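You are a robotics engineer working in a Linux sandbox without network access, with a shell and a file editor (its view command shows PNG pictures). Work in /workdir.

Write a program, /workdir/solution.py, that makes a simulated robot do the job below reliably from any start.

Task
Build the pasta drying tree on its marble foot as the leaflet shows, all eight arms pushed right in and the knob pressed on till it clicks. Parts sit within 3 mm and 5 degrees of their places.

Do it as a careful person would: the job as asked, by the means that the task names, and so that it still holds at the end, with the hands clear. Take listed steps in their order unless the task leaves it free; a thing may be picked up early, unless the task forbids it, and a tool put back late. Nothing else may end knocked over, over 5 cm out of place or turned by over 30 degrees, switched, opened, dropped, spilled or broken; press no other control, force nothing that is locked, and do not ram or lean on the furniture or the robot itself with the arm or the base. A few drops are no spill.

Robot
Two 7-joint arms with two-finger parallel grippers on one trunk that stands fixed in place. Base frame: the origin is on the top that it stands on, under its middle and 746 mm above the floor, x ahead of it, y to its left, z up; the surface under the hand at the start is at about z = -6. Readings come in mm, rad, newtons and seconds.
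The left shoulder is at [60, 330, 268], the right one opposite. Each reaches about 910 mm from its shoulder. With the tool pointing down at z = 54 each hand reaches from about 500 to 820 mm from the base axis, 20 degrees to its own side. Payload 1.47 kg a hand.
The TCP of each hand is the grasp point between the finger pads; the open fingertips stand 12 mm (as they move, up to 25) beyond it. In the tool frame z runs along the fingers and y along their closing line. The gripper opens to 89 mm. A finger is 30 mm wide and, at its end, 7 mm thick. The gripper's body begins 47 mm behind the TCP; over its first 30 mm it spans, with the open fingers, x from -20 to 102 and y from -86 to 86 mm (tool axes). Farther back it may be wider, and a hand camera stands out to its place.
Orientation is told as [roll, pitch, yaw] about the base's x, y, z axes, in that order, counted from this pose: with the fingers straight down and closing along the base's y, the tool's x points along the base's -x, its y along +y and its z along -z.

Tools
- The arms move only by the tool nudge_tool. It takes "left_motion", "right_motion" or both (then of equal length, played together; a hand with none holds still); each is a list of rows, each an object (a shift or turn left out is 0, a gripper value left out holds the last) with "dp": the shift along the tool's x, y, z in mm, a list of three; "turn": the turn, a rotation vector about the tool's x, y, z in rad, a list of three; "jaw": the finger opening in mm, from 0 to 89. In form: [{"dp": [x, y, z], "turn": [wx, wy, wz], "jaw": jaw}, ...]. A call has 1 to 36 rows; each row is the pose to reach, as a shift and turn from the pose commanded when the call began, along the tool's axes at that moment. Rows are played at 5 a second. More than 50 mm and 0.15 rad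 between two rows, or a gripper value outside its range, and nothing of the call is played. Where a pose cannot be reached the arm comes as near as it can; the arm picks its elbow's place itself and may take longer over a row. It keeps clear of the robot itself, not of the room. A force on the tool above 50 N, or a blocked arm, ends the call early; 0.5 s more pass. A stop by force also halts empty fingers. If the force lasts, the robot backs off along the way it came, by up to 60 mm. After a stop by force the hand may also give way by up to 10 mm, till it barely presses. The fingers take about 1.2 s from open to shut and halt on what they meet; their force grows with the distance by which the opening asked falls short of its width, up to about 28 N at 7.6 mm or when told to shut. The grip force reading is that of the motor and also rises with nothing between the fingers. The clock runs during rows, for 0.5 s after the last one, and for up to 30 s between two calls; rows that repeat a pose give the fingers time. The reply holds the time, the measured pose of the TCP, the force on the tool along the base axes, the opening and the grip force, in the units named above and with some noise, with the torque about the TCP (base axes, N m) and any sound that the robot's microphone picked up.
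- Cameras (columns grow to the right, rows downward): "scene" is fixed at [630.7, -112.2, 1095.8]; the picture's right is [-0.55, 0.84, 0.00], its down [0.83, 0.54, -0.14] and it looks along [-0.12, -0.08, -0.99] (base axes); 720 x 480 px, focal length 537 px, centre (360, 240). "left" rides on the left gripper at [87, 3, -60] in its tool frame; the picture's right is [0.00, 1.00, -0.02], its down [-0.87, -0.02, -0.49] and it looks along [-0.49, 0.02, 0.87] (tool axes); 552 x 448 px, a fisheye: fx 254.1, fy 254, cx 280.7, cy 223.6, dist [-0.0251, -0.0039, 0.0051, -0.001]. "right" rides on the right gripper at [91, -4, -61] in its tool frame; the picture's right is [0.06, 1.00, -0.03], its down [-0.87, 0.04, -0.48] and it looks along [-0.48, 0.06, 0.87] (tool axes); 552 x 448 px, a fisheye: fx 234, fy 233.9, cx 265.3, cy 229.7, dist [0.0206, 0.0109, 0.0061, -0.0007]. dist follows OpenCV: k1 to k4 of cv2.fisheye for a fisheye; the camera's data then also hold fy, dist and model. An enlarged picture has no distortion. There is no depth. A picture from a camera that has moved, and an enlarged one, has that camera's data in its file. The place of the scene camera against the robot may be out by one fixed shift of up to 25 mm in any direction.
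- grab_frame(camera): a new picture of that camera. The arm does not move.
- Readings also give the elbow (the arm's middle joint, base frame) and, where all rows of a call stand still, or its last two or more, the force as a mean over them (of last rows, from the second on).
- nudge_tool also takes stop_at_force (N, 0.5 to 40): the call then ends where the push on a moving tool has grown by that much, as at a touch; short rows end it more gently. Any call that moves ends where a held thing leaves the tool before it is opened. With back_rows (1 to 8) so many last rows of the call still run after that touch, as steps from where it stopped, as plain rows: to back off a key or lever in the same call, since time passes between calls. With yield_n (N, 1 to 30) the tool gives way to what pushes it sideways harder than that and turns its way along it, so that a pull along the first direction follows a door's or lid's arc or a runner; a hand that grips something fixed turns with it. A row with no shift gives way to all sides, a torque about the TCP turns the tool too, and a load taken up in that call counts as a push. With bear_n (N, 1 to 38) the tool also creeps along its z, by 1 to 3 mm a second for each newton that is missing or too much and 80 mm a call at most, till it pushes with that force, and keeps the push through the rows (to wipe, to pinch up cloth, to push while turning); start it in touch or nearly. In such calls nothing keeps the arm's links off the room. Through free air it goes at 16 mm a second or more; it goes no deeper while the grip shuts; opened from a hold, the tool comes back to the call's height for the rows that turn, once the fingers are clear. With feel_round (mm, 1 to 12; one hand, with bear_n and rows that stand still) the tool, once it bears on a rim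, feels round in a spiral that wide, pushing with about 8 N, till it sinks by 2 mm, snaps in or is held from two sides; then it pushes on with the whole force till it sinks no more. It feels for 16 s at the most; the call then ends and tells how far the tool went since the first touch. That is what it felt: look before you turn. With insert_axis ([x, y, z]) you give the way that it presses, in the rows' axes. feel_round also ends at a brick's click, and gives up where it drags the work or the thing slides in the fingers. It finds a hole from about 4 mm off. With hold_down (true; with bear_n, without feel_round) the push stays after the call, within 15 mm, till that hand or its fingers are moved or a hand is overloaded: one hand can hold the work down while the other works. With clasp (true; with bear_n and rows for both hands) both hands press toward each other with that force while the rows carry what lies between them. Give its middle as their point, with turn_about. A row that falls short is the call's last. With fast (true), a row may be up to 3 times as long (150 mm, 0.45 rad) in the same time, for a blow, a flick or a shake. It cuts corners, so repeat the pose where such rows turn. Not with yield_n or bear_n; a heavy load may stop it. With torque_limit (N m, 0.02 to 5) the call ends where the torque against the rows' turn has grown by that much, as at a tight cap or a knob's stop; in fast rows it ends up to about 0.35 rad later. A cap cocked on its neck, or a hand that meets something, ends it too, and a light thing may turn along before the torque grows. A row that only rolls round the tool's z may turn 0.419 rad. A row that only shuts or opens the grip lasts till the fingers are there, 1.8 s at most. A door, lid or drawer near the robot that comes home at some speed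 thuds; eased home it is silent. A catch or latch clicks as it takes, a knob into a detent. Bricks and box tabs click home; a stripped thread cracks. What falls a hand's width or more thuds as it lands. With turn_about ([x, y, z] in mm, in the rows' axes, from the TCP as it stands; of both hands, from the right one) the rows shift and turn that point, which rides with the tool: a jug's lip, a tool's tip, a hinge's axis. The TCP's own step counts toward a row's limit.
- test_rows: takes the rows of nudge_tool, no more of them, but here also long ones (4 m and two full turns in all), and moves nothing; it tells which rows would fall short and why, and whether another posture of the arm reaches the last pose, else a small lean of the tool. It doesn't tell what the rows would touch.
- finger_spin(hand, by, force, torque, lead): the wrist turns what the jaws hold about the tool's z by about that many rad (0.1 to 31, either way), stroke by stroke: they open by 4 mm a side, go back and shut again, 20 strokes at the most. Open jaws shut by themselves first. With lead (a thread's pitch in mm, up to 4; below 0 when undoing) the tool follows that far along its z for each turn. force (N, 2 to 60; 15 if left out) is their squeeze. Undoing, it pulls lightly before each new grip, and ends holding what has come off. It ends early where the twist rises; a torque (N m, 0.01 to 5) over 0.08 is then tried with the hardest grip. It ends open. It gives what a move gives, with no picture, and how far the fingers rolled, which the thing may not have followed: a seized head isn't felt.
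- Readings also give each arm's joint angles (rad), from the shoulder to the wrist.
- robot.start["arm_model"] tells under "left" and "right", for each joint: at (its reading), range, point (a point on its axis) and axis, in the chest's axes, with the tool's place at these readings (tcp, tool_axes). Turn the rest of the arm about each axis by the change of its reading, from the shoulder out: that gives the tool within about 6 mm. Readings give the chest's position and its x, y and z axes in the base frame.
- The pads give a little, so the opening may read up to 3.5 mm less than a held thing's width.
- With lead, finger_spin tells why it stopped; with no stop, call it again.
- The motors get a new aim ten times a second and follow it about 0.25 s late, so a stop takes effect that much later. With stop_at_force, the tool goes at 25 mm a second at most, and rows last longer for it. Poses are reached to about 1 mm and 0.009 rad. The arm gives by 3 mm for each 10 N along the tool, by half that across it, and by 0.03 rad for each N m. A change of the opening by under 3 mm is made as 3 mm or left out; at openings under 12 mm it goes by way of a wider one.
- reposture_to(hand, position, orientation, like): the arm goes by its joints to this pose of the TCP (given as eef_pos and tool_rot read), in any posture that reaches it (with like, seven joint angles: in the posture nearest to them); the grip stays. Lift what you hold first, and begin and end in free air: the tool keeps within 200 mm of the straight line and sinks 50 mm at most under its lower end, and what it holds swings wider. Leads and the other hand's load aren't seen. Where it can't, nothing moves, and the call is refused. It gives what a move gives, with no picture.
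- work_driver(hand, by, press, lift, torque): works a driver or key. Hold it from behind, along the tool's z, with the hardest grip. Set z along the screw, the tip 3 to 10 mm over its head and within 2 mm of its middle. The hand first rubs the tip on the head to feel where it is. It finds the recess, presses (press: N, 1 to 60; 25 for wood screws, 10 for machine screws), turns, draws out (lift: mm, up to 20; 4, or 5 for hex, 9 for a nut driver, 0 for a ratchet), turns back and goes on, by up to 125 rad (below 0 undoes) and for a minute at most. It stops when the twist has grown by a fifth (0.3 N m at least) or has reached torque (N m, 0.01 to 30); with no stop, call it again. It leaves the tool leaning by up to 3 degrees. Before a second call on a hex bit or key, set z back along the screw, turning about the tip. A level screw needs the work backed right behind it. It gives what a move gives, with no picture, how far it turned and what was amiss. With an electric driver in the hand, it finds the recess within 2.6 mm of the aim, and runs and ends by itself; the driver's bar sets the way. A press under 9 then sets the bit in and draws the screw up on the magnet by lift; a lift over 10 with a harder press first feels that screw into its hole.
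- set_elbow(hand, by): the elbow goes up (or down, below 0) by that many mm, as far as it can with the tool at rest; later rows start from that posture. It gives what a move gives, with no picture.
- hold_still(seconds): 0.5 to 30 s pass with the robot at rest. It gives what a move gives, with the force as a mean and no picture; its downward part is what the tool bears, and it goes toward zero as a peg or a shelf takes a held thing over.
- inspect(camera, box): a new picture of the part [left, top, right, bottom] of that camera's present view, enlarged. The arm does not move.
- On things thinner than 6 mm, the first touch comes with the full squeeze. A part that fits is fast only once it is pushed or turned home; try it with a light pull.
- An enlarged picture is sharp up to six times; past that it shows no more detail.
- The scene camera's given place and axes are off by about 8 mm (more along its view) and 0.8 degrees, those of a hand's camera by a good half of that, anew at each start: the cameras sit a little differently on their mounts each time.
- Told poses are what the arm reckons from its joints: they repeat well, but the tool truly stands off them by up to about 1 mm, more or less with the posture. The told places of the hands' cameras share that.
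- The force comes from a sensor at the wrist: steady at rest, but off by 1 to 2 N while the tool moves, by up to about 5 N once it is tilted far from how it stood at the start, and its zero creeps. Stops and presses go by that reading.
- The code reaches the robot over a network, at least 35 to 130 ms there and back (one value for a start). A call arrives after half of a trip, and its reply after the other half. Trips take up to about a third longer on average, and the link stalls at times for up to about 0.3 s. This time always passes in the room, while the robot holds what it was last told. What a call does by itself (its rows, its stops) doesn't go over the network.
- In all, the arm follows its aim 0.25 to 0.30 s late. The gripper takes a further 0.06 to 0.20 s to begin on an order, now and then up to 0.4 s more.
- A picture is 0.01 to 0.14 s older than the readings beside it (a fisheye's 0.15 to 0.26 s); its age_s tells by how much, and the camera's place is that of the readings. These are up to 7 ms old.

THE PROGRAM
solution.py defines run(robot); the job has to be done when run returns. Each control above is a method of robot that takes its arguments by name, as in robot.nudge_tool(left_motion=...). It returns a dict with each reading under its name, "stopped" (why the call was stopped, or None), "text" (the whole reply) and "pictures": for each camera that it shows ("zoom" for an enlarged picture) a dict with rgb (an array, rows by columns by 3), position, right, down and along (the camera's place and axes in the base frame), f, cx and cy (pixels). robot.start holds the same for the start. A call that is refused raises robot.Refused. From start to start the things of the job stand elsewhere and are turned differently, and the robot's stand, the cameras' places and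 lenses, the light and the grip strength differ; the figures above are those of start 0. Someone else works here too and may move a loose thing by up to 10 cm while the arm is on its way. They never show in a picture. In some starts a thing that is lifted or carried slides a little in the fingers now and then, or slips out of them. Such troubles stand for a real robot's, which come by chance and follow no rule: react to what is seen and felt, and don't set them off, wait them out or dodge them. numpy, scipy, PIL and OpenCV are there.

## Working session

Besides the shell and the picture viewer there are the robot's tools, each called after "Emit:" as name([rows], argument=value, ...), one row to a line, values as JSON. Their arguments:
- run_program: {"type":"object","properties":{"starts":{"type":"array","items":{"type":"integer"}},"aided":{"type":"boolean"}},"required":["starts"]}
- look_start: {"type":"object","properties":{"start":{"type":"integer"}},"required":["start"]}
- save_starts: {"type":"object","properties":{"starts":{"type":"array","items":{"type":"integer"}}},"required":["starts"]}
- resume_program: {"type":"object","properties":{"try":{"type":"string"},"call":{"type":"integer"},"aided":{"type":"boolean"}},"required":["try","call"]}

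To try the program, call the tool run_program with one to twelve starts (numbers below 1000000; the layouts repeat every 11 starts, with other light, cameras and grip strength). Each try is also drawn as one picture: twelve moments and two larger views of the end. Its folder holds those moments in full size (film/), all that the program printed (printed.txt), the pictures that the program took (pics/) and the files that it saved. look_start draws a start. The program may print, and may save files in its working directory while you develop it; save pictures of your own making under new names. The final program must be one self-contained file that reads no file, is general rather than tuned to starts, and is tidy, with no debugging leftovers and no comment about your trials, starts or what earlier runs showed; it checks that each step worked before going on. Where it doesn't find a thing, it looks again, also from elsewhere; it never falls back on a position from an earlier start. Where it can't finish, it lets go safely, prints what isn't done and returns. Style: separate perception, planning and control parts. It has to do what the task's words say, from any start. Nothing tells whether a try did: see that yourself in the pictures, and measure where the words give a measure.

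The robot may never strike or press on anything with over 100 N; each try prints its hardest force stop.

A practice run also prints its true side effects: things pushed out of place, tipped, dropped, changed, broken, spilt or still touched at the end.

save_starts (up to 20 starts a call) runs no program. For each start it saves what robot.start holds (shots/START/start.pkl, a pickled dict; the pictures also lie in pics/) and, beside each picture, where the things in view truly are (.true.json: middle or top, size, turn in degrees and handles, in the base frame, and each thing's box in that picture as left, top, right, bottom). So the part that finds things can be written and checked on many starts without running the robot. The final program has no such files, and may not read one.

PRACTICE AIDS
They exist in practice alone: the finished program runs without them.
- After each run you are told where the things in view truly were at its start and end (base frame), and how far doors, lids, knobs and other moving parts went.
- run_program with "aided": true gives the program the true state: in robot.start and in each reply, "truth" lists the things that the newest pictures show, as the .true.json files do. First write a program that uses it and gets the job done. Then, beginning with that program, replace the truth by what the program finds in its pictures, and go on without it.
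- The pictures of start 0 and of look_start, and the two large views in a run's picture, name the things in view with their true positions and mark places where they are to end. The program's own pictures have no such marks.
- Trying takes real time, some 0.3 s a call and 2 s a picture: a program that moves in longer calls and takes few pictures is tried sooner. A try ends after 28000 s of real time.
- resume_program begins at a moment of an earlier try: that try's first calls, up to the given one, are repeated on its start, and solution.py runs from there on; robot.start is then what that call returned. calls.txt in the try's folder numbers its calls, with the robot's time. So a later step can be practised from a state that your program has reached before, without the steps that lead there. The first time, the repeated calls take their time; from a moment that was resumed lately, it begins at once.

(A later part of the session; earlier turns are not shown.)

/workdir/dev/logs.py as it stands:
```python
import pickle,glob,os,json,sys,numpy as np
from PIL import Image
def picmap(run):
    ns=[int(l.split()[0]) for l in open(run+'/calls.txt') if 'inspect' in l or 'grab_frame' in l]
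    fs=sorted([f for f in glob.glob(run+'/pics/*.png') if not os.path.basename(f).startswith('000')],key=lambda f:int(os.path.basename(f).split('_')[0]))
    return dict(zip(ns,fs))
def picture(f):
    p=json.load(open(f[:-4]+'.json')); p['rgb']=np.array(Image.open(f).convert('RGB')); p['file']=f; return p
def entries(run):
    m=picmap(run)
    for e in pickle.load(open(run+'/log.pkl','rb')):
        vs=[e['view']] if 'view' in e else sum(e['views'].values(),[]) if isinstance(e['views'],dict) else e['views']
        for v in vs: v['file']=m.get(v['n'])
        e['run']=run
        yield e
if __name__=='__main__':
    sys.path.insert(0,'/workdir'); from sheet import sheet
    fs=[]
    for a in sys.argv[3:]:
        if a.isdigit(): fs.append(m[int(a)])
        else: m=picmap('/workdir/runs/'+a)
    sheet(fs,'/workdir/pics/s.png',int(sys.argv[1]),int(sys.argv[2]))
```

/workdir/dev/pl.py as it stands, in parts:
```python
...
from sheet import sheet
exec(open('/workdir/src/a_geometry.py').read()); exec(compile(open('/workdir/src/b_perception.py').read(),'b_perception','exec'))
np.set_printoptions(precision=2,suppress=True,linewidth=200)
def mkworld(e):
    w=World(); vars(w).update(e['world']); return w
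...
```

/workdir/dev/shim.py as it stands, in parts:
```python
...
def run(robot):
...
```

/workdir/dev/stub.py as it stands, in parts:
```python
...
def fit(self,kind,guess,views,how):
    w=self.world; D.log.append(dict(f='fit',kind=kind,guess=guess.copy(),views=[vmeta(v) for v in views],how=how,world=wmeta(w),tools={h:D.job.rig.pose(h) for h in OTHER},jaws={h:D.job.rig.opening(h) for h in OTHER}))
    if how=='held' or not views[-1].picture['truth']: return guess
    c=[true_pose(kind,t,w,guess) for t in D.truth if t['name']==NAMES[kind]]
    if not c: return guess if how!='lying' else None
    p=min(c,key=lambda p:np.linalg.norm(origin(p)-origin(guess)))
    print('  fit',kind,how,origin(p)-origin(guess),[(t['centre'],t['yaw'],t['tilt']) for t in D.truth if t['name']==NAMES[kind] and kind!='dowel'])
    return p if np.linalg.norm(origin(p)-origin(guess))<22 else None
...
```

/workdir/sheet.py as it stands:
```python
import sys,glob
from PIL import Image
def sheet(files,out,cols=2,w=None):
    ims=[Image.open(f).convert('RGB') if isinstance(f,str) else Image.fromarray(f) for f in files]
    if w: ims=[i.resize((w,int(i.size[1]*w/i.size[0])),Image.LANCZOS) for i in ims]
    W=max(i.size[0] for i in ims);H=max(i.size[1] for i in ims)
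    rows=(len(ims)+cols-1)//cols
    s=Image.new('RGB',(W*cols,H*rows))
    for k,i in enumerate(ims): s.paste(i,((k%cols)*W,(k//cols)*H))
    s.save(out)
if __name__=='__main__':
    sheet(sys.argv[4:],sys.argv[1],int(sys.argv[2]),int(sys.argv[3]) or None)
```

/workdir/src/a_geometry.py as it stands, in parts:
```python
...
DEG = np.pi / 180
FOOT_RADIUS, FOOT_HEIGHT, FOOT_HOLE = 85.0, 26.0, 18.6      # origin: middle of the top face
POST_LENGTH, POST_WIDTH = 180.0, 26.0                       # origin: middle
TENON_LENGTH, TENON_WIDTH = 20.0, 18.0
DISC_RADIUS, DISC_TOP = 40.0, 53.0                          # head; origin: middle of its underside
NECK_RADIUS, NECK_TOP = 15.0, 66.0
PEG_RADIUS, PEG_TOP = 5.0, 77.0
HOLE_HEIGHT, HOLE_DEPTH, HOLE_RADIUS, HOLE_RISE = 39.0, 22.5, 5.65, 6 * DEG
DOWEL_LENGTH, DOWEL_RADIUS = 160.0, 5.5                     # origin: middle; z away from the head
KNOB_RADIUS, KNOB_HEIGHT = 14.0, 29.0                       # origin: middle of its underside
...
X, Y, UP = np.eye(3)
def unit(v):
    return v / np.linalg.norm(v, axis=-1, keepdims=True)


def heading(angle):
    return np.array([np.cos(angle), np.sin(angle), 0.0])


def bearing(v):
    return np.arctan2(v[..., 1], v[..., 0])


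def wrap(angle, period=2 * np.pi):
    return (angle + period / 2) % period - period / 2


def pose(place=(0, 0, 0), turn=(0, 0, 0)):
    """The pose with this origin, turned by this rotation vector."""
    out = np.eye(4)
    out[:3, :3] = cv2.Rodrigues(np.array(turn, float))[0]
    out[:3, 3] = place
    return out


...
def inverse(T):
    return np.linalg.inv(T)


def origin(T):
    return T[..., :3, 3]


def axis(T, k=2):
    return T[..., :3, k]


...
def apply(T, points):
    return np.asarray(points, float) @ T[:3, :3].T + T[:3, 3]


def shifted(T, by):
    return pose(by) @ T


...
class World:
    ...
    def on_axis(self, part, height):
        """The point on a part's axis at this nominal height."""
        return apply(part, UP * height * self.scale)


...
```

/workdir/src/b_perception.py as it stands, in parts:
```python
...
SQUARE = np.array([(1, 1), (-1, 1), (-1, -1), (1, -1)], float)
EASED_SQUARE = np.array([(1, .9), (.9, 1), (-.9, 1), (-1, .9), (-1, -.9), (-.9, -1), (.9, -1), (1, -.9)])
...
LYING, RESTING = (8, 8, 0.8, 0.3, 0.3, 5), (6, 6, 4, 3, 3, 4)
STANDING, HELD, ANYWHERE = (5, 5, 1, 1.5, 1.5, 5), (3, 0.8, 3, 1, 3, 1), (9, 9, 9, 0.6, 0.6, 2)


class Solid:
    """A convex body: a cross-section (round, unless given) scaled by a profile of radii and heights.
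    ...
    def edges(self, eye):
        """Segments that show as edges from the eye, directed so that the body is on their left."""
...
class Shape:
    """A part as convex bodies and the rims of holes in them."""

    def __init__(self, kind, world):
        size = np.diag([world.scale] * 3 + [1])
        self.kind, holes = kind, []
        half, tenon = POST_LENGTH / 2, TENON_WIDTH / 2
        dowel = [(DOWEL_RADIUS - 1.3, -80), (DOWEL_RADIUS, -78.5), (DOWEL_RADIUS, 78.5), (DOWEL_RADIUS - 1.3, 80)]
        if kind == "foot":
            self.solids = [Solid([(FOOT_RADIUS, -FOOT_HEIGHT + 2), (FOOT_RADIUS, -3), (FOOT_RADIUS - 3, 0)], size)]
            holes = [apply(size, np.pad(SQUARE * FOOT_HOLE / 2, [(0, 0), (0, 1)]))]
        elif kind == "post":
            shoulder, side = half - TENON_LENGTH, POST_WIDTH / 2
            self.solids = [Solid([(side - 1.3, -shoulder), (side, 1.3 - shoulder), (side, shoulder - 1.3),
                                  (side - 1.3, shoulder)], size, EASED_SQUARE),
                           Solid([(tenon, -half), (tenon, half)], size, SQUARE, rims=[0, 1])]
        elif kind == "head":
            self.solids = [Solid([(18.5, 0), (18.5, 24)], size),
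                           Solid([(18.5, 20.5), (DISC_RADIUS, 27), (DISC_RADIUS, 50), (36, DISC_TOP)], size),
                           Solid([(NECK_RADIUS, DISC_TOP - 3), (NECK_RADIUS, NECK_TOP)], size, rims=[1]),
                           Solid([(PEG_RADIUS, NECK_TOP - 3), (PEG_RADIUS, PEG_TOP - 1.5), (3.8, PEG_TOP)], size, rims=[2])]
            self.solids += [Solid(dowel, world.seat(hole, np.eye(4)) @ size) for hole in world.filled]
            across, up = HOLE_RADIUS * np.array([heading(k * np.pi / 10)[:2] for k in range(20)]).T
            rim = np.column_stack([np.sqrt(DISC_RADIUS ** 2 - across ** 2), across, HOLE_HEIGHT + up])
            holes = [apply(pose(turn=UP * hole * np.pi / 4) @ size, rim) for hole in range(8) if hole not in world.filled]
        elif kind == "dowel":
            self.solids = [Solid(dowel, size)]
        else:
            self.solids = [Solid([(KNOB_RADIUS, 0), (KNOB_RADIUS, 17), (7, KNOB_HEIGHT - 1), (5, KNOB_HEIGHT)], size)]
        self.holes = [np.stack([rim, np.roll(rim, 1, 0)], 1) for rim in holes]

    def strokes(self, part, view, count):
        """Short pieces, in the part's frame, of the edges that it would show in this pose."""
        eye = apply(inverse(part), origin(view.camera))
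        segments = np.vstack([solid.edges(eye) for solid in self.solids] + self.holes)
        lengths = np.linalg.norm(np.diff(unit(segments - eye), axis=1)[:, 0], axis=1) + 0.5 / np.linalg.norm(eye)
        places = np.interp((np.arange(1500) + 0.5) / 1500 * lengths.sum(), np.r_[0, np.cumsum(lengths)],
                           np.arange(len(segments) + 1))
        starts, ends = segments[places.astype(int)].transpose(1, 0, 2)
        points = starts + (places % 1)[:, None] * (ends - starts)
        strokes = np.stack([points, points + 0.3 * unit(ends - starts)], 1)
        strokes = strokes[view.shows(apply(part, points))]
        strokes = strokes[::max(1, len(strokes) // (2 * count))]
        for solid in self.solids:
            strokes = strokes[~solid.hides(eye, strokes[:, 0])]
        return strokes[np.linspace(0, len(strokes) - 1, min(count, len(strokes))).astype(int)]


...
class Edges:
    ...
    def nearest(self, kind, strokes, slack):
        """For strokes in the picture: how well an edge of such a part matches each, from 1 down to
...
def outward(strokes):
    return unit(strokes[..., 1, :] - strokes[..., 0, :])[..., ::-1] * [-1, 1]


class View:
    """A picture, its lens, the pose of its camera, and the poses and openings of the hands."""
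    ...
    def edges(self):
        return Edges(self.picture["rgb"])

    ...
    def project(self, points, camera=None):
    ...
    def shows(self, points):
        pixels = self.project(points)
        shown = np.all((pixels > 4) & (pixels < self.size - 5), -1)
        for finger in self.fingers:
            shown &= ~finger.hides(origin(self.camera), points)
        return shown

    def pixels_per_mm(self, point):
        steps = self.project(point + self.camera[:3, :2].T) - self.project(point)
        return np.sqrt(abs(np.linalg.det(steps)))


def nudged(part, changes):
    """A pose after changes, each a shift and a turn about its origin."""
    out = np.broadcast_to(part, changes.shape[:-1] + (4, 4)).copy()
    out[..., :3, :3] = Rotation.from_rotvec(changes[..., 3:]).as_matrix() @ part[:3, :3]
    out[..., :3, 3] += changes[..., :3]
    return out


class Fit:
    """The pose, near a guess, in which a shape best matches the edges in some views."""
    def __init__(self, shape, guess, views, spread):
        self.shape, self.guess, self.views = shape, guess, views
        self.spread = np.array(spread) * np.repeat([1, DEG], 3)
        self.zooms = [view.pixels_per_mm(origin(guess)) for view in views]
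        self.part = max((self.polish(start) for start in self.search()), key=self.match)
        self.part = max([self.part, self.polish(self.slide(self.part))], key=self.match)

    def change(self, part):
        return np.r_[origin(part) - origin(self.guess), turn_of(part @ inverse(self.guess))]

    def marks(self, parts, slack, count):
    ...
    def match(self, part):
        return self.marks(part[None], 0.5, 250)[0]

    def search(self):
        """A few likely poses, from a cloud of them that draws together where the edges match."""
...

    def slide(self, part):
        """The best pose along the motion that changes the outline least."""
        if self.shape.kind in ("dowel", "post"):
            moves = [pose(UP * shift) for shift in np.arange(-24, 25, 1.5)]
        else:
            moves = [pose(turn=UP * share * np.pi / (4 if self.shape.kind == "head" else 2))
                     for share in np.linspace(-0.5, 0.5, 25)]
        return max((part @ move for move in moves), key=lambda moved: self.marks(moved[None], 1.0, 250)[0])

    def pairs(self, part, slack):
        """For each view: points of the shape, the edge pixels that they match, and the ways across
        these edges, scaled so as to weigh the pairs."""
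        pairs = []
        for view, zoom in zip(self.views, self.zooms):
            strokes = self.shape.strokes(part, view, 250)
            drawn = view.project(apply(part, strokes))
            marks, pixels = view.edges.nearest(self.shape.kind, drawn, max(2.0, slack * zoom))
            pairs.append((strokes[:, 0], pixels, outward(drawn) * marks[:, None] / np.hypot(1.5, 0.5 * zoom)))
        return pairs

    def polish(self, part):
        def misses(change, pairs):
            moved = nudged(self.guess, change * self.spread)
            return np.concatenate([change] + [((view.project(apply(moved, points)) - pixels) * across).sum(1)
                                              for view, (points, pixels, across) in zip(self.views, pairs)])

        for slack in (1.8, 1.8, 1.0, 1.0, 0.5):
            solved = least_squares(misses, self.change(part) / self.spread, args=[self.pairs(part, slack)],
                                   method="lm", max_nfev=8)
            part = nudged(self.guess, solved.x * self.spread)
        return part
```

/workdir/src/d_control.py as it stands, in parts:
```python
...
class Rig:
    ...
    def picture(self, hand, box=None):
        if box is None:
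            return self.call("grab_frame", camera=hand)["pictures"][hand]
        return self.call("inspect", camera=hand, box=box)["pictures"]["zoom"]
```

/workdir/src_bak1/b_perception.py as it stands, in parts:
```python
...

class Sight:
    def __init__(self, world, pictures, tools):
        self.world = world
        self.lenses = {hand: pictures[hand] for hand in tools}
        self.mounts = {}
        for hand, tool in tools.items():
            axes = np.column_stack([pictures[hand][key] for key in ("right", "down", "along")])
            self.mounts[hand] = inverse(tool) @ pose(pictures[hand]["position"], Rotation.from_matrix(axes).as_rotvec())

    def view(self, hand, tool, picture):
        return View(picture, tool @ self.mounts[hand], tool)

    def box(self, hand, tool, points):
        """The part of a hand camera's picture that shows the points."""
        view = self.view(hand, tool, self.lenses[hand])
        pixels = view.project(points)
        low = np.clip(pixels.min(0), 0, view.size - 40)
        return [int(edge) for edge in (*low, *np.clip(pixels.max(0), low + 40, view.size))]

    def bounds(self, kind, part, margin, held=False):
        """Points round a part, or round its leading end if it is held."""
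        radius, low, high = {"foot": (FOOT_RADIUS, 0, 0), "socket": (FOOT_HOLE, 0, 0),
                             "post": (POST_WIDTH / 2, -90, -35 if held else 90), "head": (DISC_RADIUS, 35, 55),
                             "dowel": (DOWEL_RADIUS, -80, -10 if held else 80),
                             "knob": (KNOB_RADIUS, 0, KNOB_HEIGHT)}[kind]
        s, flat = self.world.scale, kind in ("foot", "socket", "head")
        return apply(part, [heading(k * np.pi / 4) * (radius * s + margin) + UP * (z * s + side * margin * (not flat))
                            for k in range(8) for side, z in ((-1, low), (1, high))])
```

View /workdir/pics/s_knob.png

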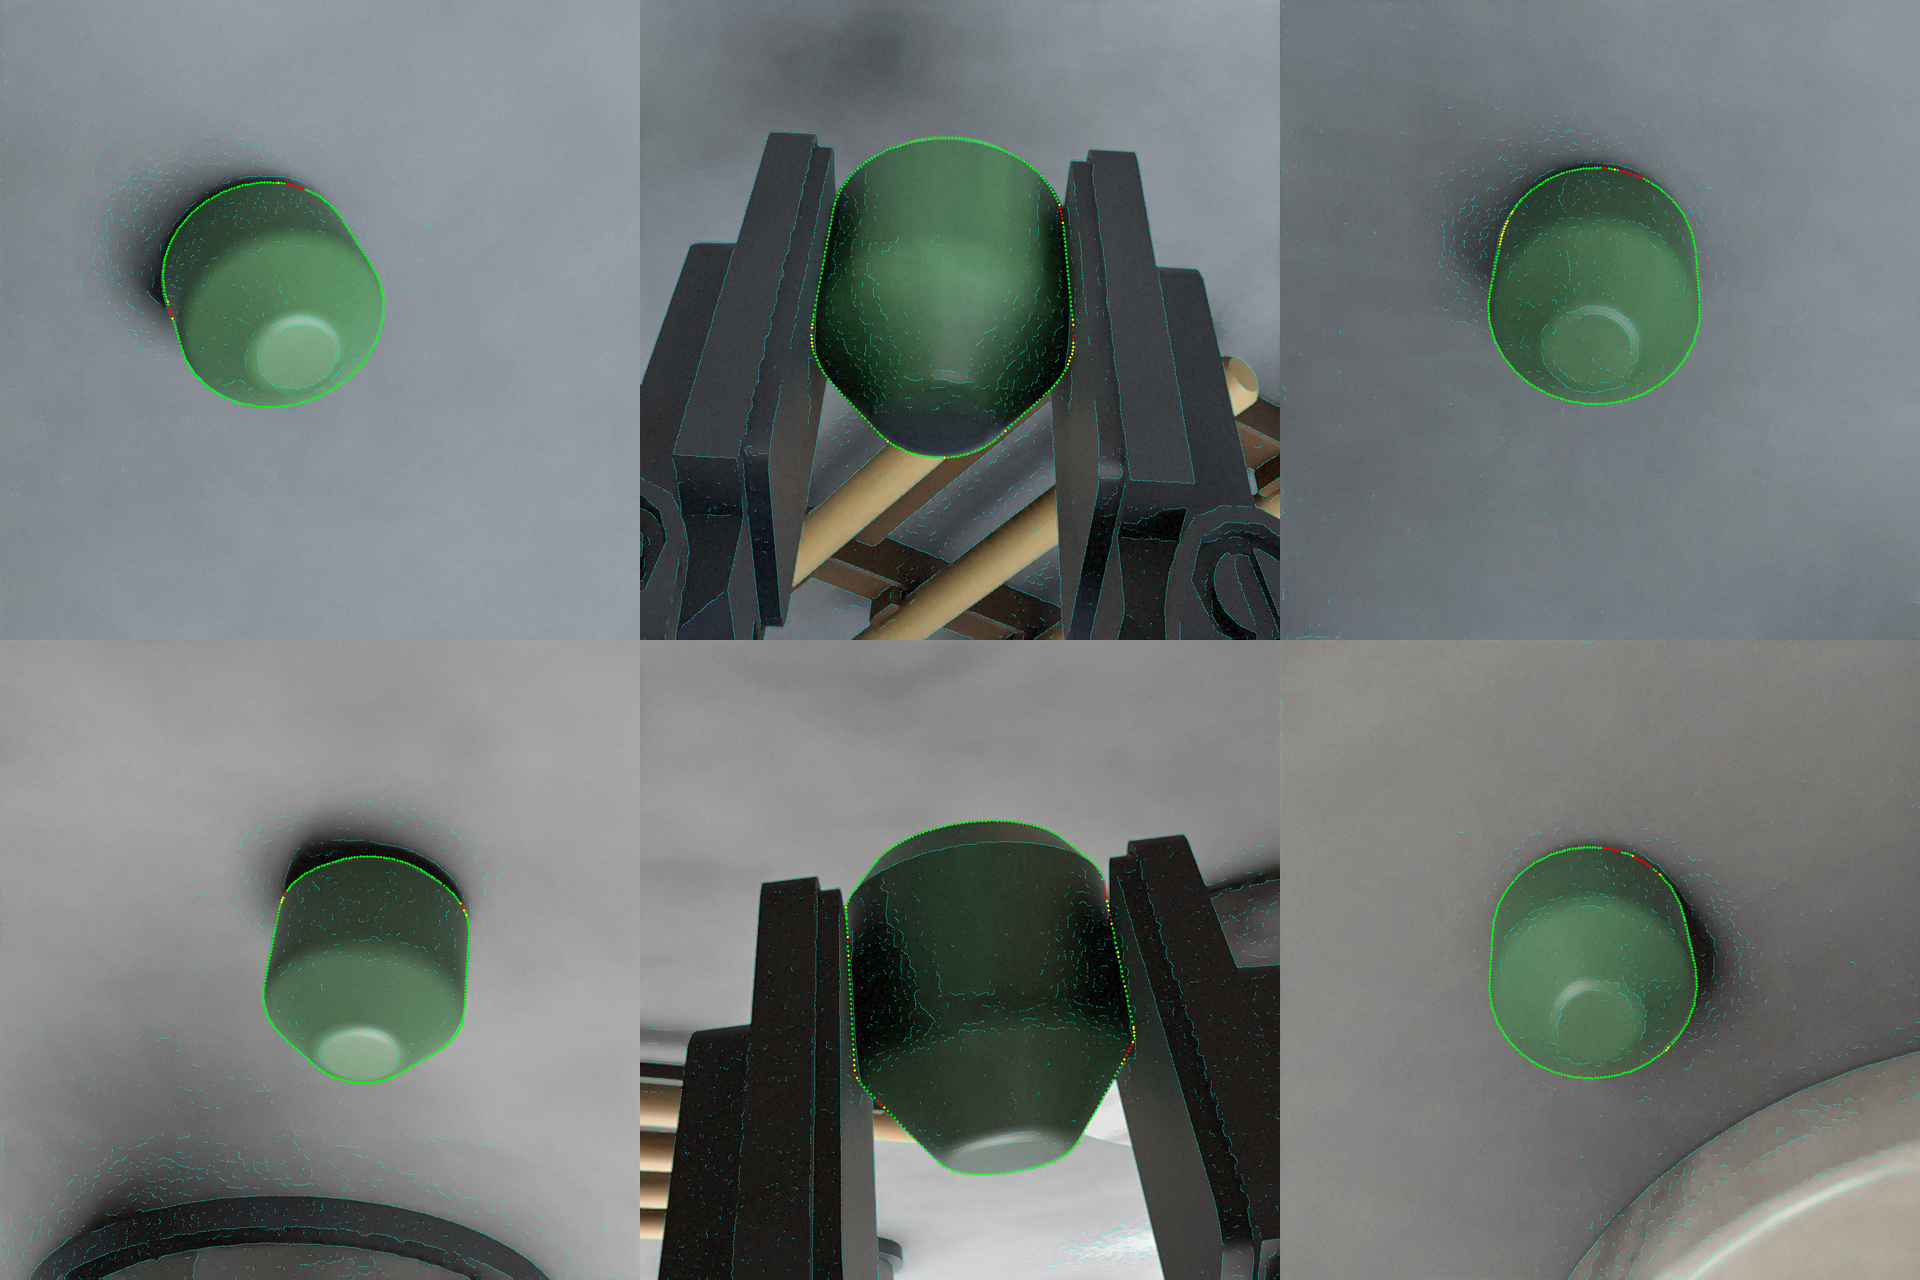

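```bash
cd /workdir; python3 - <<'E'
s=open('src/b_perception.py').read()
a=s.index("        self.kind, holes = kind, []"); b=s.index("        self.holes = [np.stack")
s=s[:a]+'''        self.kind, self.screens, holes = kind, [], []
        dowel = [(4, -DOWEL_LENGTH / 2), (DOWEL_RADIUS, 2 - DOWEL_LENGTH / 2),
                 (DOWEL_RADIUS, DOWEL_LENGTH / 2 - 2), (4, DOWEL_LENGTH / 2)]
        if kind == "foot":
            self.solids = [Solid([(FOOT_RADIUS, 1.5 - FOOT_HEIGHT), (FOOT_RADIUS, -3), (FOOT_RADIUS - 4, 0)], size)]
            holes = [apply(size, np.pad(SQUARE * FOOT_HOLE / 2, [(0, 0), (0, 1)]))]
        elif kind == "post":
            end, shoulder, side = POST_LENGTH / 2, POST_LENGTH / 2 - TENON_LENGTH, POST_WIDTH / 2
            self.solids = [Solid([(side - 1, -shoulder), (side, 1 - shoulder), (side, shoulder - 1),
                                  (side - 1, shoulder)], size, EASED_SQUARE),
                           Solid([(TENON_WIDTH / 2, -end), (TENON_WIDTH / 2, end)], size, SQUARE, rims=[0, 1])]
        elif kind == "head":
            self.solids = [Solid([(18.5, 0), (18.5, 24)], size),
                           Solid([(18.5, 20.5), (DISC_RADIUS, 27.9), (DISC_RADIUS, 50.2), (30, 52.5)], size, rims=[2]),
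                           Solid([(NECK_RADIUS, 50), (NECK_RADIUS, NECK_TOP)], size, rims=[1]),
                           Solid([(PEG_RADIUS, 60), (PEG_RADIUS, PEG_TOP - 1.4), (3.7, PEG_TOP)], size, rims=[2])]
            across, up = HOLE_RADIUS * np.array([heading(k * np.pi / 10)[:2] for k in range(20)]).T
            rim = np.column_stack([np.sqrt(DISC_RADIUS ** 2 - across ** 2), across, HOLE_HEIGHT + up])
            holes = [apply(pose(turn=UP * hole * np.pi / 4) @ size, rim) for hole in {*range(8)} - world.filled]
            for hole in world.filled:
                seat = world.seat(hole, np.eye(4)) @ size
                self.solids.append(Solid([(DOWEL_RADIUS, -70), (DOWEL_RADIUS, -35)], seat))
                self.screens.append(Solid(dowel, seat))
        elif kind == "dowel":
            self.solids = [Solid(dowel, size)]
        else:
            self.solids = [Solid([(11.5, 0), (KNOB_RADIUS, 3.3), (KNOB_RADIUS, 20), (6.3, KNOB_HEIGHT)], size, rims=[1])]
'''+s[b:]
s=s.replace("        for solid in self.solids:\n            strokes","        for solid in self.solids + self.screens:\n            strokes")
s=s.replace('"""A part as convex bodies and the rims of holes in them."""','"""A part as convex bodies, the rims of holes in them, and bodies that only screen it."""')
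s+='''

class Sight:
    """Finds parts in the pictures of the hand cameras."""

    def __init__(self, world, pictures, tools):
        self.world = world
        self.lenses = {hand: pictures[hand] for hand in tools}
        self.mounts = {}
        for hand, tool in tools.items():
            axes = np.column_stack([pictures[hand][key] for key in ("right", "down", "along")])
            self.mounts[hand] = inverse(tool) @ pose(pictures[hand]["position"], Rotation.from_matrix(axes).as_rotvec())

    def view(self, hand, hands, picture):
        return View(picture, hands[hand][0] @ self.mounts[hand], hands.values())

    def box(self, hand, tool, points):
        """The part of a hand camera's picture that shows the points."""
        view = View(self.lenses[hand], tool @ self.mounts[hand])
        pixels = view.project(points)
        low = np.clip(pixels.min(0), 0, view.size - 40)
        return [int(edge) for edge in (*low, *np.clip(pixels.max(0), low + 40, view.size))]

    def bounds(self, kind, part, margin, held=False):
        """Points round a part, or round its leading end if it is held."""
        radius, low, high = {"foot": (FOOT_RADIUS, 0, 0), "socket": (FOOT_HOLE, 0, 0),
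                             "post": (POST_WIDTH / 2, -90, -35 if held else 90), "head": (DISC_RADIUS, 35, 55),
                             "dowel": (DOWEL_RADIUS, -80, -10 if held else 80),
                             "knob": (KNOB_RADIUS, 0, KNOB_HEIGHT)}[kind]
        s, flat = self.world.scale, kind in ("foot", "socket", "head")
        return apply(part, [heading(k * np.pi / 4) * (radius * s + margin) + UP * (z * s + side * margin * (not flat))
                            for k in range(8) for side, z in ((-1, low), (1, high))])

    def calibrate(self, looks):
        """From looks at the foot, each a hand and its view: where the foot is, the kit's size and how the
        cameras sit on the hands. Gives how far each hand stands from where it reads, or None."""
        world, hands = self.world, list(self.mounts)
        fits = [(hand, Fit(Shape("foot", world), world.foot, [view], ANYWHERE)) for hand, view in looks]
        fits = [(hands.index(hand), fit.views[0].camera, fit.part) for hand, fit in fits if fit.match(fit.part) > FAIR]

        def misses(guess):
            foot, growth = world.foot @ pose(guess[:3], UP * guess[3]), 1 + guess[4]
            errors = guess[5:].reshape(2, 3, 3)
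            out = [errors.ravel()]
            for hand, camera, part in fits:
                shift, turn, offset = errors[hand] * MOUNT_ERRORS
                seen = inverse(camera) @ part
                seen[:3, 3] *= growth
                miss = inverse(foot) @ shifted(camera @ pose(shift, turn) @ seen, offset)
                out += [origin(miss) / (0.2 + np.linalg.norm(origin(seen)) / 700),
                        axis(miss)[:2] / (0.4 * DEG), [wrap(bearing(axis(miss, 0)), np.pi / 2) / (0.5 * DEG)]]
            return np.concatenate(out)

        solved = least_squares(misses, np.zeros(23), loss="soft_l1", x_scale="jac")
        self.debug = solved, fits
        agree = [fit[0] for fit, miss in zip(fits, solved.fun[18:].reshape(-1, 6)) if np.abs(miss[:3]).max() < 4]
        if min(agree.count(0), agree.count(1)) < 3:
            return None
        world.foot = world.foot @ pose(solved.x[:3], UP * solved.x[3])
        world.scale *= 1 + solved.x[4]
        world.table = world.on_axis(world.foot, -FOOT_HEIGHT)[2]
        errors = dict(zip(hands, solved.x[5:].reshape(2, 3, 3) * MOUNT_ERRORS))
        for hand in hands:
            self.mounts[hand] = self.mounts[hand] @ pose(*errors[hand][:2])
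        return {hand: errors[hand][2] for hand in hands}
'''
s=s.replace("(9, 9, 9, 0.6, 0.6, 2)\n","(9, 9, 9, 2, 2, 2)\nMOUNT_ERRORS = np.array([[4.0], [0.4 * DEG], [0.6]])        # usual: a camera's shift and turn, a hand's offset\nFAIR = 0.5                                                  # share of a shape's edges that has to match\n")
open('src/b_perception.py','w').write(s)
s=open('src/a_geometry.py').read()
s=s.replace("85.0, 26.0, 18.6","85.0, 26.0, 18.3").replace("15.0, 66.0","14.7, 66.0").replace("5.0, 77.0","4.8, 77.2").replace("39.0, 22.5, 5.65","39.3, 22.5, 5.6")
open('src/a_geometry.py','w').write(s)
E
cat >> dev/pl.py <<'E'
def calib(run,quiet=False):
    e=[e for e in entries(run) if e['f']=='calibrate'][0]; w=mkworld(e)
    S=Sight.__new__(Sight); S.world=w; S.mounts=dict(e['mounts'])
    looks=[(h,View(picture(v['file']),v['camera'],[(v['tool'],89)])) for h,vs in e['views'].items() for v in vs]
    w.foot=shifted(w.foot,[5,-5,0])@pose(turn=UP*.3)
    t=[t for vs in e['views'].values() for v in vs for t in v['truth'] or [] if t['name']=='marble foot'][0]
    off=S.calibrate(looks); sol,fits=S.debug
    if not quiet:
        print(run[-11:],len(looks),len(fits),'xy err',origin(w.foot)[:2]-t['centre'][:2],'z',[w.table.round(1),w.foot[2,3].round(1)],t['foot_top_z'],'D %.1f'%(170*w.scale),t['size'][0],'yaw %.1f'%(wrap(bearing(axis(w.foot,0))-t['yaw']*DEG,np.pi/2)/DEG),'rms',np.sqrt((sol.fun[18:].reshape(-1,6)**2).mean(0)))
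        print('     ',(sol.x[5:].reshape(2,3,3)*[[4],[.4],[.6]]).ravel().round(1))
    return S,off,e
E
cat > dev/p3.py <<'E'
from pl import *
for r in sys.argv[1:]: calib('/workdir/runs/'+r)
E
export OMP_NUM_THREADS=1 OPENBLAS_NUM_THREADS=1; time python3 dev/p3.py 023_start6 024_start11 024_start12 026_start{24,25,29,31,32}
```

```text
/023_start6 10 10 xy err [-0.16 -0.09] z [np.float64(-9.0), np.float64(17.7)] [-8.0, 18.0] D 175.1 172.0 yaw 17.0 rms [0.28 0.2  0.29 0.79 1.2  1.37]
      [ 3.4  1.4  1.8  0.2 -0.3 -0.2  0.2  0.1  0.1  4.1 -1.7 -1.5  0.3 -0.1 -0.1 -0.2 -0.1 -0.1]
024_start11 10 10 xy err [ 0.23 -0.04] z [np.float64(-7.0), np.float64(18.0)] [-6.0, 19.0] D 163.6 163.0 yaw 16.9 rms [0.25 0.31 0.41 0.85 0.74 0.9 ]
      [-0.8  0.3 -5.3  0.6 -0.2 -0.   0.3 -0.1  0.2 -3.7  0.1  8.   0.3 -0.3 -0.  -0.3  0.1 -0.2]
024_start12 10 10 xy err [-0.68 -0.39] z [np.float64(-8.8), np.float64(15.8)] [-9.0, 16.0] D 161.2 163.0 yaw 16.5 rms [0.23 0.27 0.33 1.31 0.91 1.49]
      [-1.7 -2.1  0.6  0.2 -0.1 -0.1  0.3  0.   0.   0.2 -1.1 -0.4  0.9 -0.2 -0.  -0.3 -0.  -0. ]
026_start24 10 9 xy err [-0.21  0.18] z [np.float64(-5.4), np.float64(17.9)] [-6.0, 18.0] D 152.3 158.0 yaw 16.9 rms [0.38 0.39 0.69 0.76 1.05 0.8 ]
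      [-2.5  2.9 -3.4  0.6  0.  -0.3  0.1  0.1  0.1 -1.7 -0.4  3.9  0.3  0.3  0.1 -0.1 -0.1 -0.1]
026_start25 10 10 xy err [ 0.07 -0.3 ] z [np.float64(-9.4), np.float64(17.0)] [-9.0, 18.0] D 172.3 176.0 yaw 16.6 rms [0.2  0.25 0.28 0.71 0.67 1.51]
      [ 0.9  1.  -5.9  0.4 -0.2 -0.1  0.   0.   0.  -2.5  2.   7.   0.2 -0.1  0.1 -0.  -0.  -0. ]
026_start29 10 10 xy err [0.27 0.38] z [np.float64(-3.0), np.float64(21.5)] [-3.0, 21.0] D 159.7 161.0 yaw 16.5 rms [0.19 0.21 0.53 0.54 1.05 1.3 ]
      [-4.9 -0.6  5.9  0.6 -0.4 -0.  -0.   0.2  0.2 -1.4 -1.3 -4.8  0.7 -0.3 -0.1  0.  -0.2 -0.2]
026_start31 10 10 xy err [-0.21 -0.1 ] z [np.float64(-8.5), np.float64(18.8)] [-8.0, 19.0] D 178.6 178.0 yaw 16.7 rms [0.32 0.24 0.49 0.63 0.92 1.6 ]
      [ 1.4 -0.6  5.   0.7  0.1 -0.2 -0.1 -0.   0.   0.8 -1.2 -4.3  0.1 -0.1  0.   0.1  0.  -0. ]
026_start32 10 10 xy err [0.73 0.38] z [np.float64(-5.6), np.float64(19.6)] [-6.0, 19.0] D 164.5 164.0 yaw 16.7 rms [0.19 0.27 0.39 0.92 1.03 1.  ]
      [-7.2  3.3 -4.   0.8 -0.1  0.1 -0.1 -0.4  0.   0.6 -0.1  5.2  0.6 -0.1  0.1  0.1  0.4 -0. ]
real	0m24.892s
user	0m24.649s
sys	0m0.200s
```

```bash
cd /workdir; python3 - <<'E'
s=open('src/b_perception.py').read()
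s=s.replace('''        self.part = max((self.polish(start) for start in self.search()), key=self.match)
        self.part = max([self.part, self.polish(self.slide(self.part))], key=self.match)
''','''        part = max((self.polish(start) for start in self.search()), key=self.match)
        slide = max(self.slides(), key=lambda slide: self.marks((part @ slide)[None], 1.0, 250)[0])
        self.guess = guess @ slide
        self.part = max([self.polish(part @ slide), part], key=self.match)
        self.mark = self.match(self.part)
''')
a=s.index("    def slide(self"); b=s.index("    def pairs(")
s=s[:a]+'''    def slides(self):
        """Steps of the motion that changes the outline least."""
        if self.shape.kind in ("dowel", "post"):
            return [pose(UP * shift) for shift in np.arange(-24, 25, 1.5)]
        period = {"foot": np.pi / 2, "head": np.pi / 4, "knob": 0}[self.shape.kind]
        return [pose(turn=UP * angle) for angle in np.unique(np.linspace(-period / 2, period / 2, 25))]

'''+s[b:]
a=s.index("    def pairs("); b=s.index("class Sight")
s=s[:a]+'''    def polish(self, part):
        """Least squares on the nearest edges. The outline may be a hair wider or narrower than the shape's."""
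        def misses(change, pairs):
            moved = nudged(self.guess, change[:6] * self.spread)
            return np.concatenate([change] + [
                (((view.project(apply(moved, points)) - pixels) * across).sum(1) + 0.1 * zoom * change[6]) * weights
                for view, zoom, points, pixels, across, weights in pairs])

        change = np.r_[self.change(part) / self.spread, 0]
        for slack in (1.8, 1.8, 1.0, 1.0, 0.5):
            pairs = []
            for view, zoom in zip(self.views, self.zooms):
                strokes = self.shape.strokes(part, view, 250)
                drawn = view.project(apply(part, strokes))
                marks, pixels = view.edges.nearest(self.shape.kind, drawn, max(2.0, slack * zoom))
                pairs.append((view, zoom, strokes[:, 0], pixels, outward(drawn), marks / np.hypot(0.7, 0.25 * zoom)))
            change = least_squares(misses, change, args=[pairs], method="lm", max_nfev=8).x
            part = nudged(self.guess, change[:6] * self.spread)
        return part


'''+s[b:]
s=s.replace("if fit.match(fit.part) > FAIR","if fit.mark > FAIR").replace("(9, 9, 9, 2, 2, 2)","(9, 9, 9, 2, 2, 9)")
open('src/b_perception.py','w').write(s)
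s=open('dev/pl.py').read()
s=s.replace("    w.foot=shifted(w.foot,[5","""    for s in entries(run):
        if s['f']=='scan':
            v=s['view']; h=min(S.mounts,key=lambda h:np.abs(v['tool']@S.mounts[h]-v['camera']).sum()); V=View(picture(v['file']),v['camera'],[(v['tool'],89)])
            if V.shows(S.bounds('foot',w.foot,0)).all() and V.pixels_per_mm(origin(w.foot))>.45 and unit(origin(w.foot)-origin(V.camera))@axis(V.camera)>.8: looks.append((h,V))
    w.foot=shifted(w.foot,[5""")
open('dev/pl.py','w').write(s)
E
export OMP_NUM_THREADS=1 OPENBLAS_NUM_THREADS=1; time python3 dev/p3.py 023_start6 024_start11 024_start12 026_start{24,25,29,31,32}
```

```text
/023_start6 10 10 xy err [-0.2  -0.08] z [np.float64(-8.9), np.float64(17.9)] [-8.0, 18.0] D 175.0 172.0 yaw 0.4 rms [0.21 0.25 0.19 0.64 1.04 0.64]
      [ 3.1  1.8  1.8  0.3 -0.2 -0.5  0.2  0.1  0.2  4.4 -1.3 -1.5  0.3 -0.1  0.  -0.2 -0.1 -0.2]
024_start11 10 10 xy err [ 0.23 -0.06] z [np.float64(-6.9), np.float64(18.1)] [-6.0, 19.0] D 163.6 163.0 yaw 0.5 rms [0.17 0.31 0.37 0.83 0.5  0.78]
      [-1.3  0.8 -5.4  0.7 -0.1 -0.1  0.3 -0.1  0.2 -3.3  0.1  7.8  0.3 -0.4  0.1 -0.3  0.1 -0.2]
024_start12 11 11 xy err [-0.62 -0.4 ] z [np.float64(-8.1), np.float64(16.0)] [-9.0, 16.0] D 157.9 163.0 yaw 0.1 rms [ 0.31  0.77  2.48  3.6   4.97 12.02]
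      [-2.2 -1.8  4.7  0.2  0.  -0.2  0.2  0.   0.   1.5 -0.   3.6  1.2 -0.6 -0.1 -0.2 -0.  -0. ]
026_start24 13 12 xy err [-0.22  0.27] z [np.float64(-6.2), np.float64(18.0)] [-6.0, 18.0] D 158.0 158.0 yaw 0.5 rms [5.67 3.28 4.6  4.63 1.3  6.73]
      [ -2.7   3.5 -11.7   0.7   0.   -0.5   0.2   0.1   0.1  -2.1  -1.1  -4.1   0.    0.3   0.4  -0.2  -0.1  -0.1]
026_start25 14 14 xy err [ 0.04 -0.32] z [np.float64(-9.6), np.float64(16.8)] [-9.0, 18.0] D 172.6 176.0 yaw 0.8 rms [ 0.7   0.73  1.02  7.26  2.55 15.86]
      [ 1.   1.2 -6.2  0.5 -0.2  0.1  0.  -0.1 -0.  -3.3  1.1  6.9  0.   0.1 -0.3 -0.   0.1  0. ]
026_start29 12 12 xy err [0.25 0.36] z [np.float64(-2.8), np.float64(21.5)] [-3.0, 21.0] D 159.0 161.0 yaw 0.0 rms [ 0.43  0.19  0.94  3.89  2.   12.78]
      [-5.5 -1.2  6.9  0.4 -0.2  0.  -0.   0.2  0.1 -0.8 -1.6 -4.   0.6 -0.5 -0.4  0.  -0.2 -0.1]
026_start31 12 12 xy err [-0.22 -0.04] z [np.float64(-8.0), np.float64(18.8)] [-8.0, 19.0] D 174.8 178.0 yaw 0.8 rms [0.48 0.42 0.4  4.17 0.86 2.74]
      [ 1.  -0.2  9.2  0.8  0.2 -0.1 -0.1 -0.   0.   0.8 -1.3 -0.1  0.  -0.1  0.2  0.1  0.  -0. ]
026_start32 12 12 xy err [0.75 0.39] z [np.float64(-4.6), np.float64(19.8)] [-6.0, 19.0] D 159.7 164.0 yaw 1.0 rms [0.23 0.29 0.67 1.02 1.28 3.11]
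      [-7.9  2.5  2.   0.6  0.1  0.3 -0.1 -0.3 -0.1  0.5  0.2 11.   0.7 -0.1 -0.1  0.1  0.3  0.1]
real	0m28.770s
user	0m28.474s
sys	0m0.264s
```

```bash
cd /workdir; cat > dev/p4.py <<'E'
from pl import *
ims=[]
for r in '22 24 25 26 27 29 30 31 32'.split():
    fs=sorted(f for f in glob.glob(f'/workdir/runs/026_start{r}/pics/*.png') if 'zoom' not in f and '/000' not in f); print(r,len(fs))
    for f in fs[:2]:
        p=picture(f); C=np.eye(4); C[:3]=np.column_stack([p[k] for k in('right','down','along','position')]); v=View(p,C)
        g=np.stack(np.meshgrid(np.arange(880,-200,-2.5),np.arange(640,-600,-2.5),[11],indexing='ij'),-1)[:,:,0]
        ims.append(cv2.remap(p['rgb'],v.project(g).astype(np.float32),None,cv2.INTER_LINEAR))
sheet(ims[:16],'/workdir/pics/s.png',4,None)
E
python3 dev/p4.py
```

```text
22 3
24 7
25 7
26 3
27 3
29 7
30 3
31 7
32 7
```

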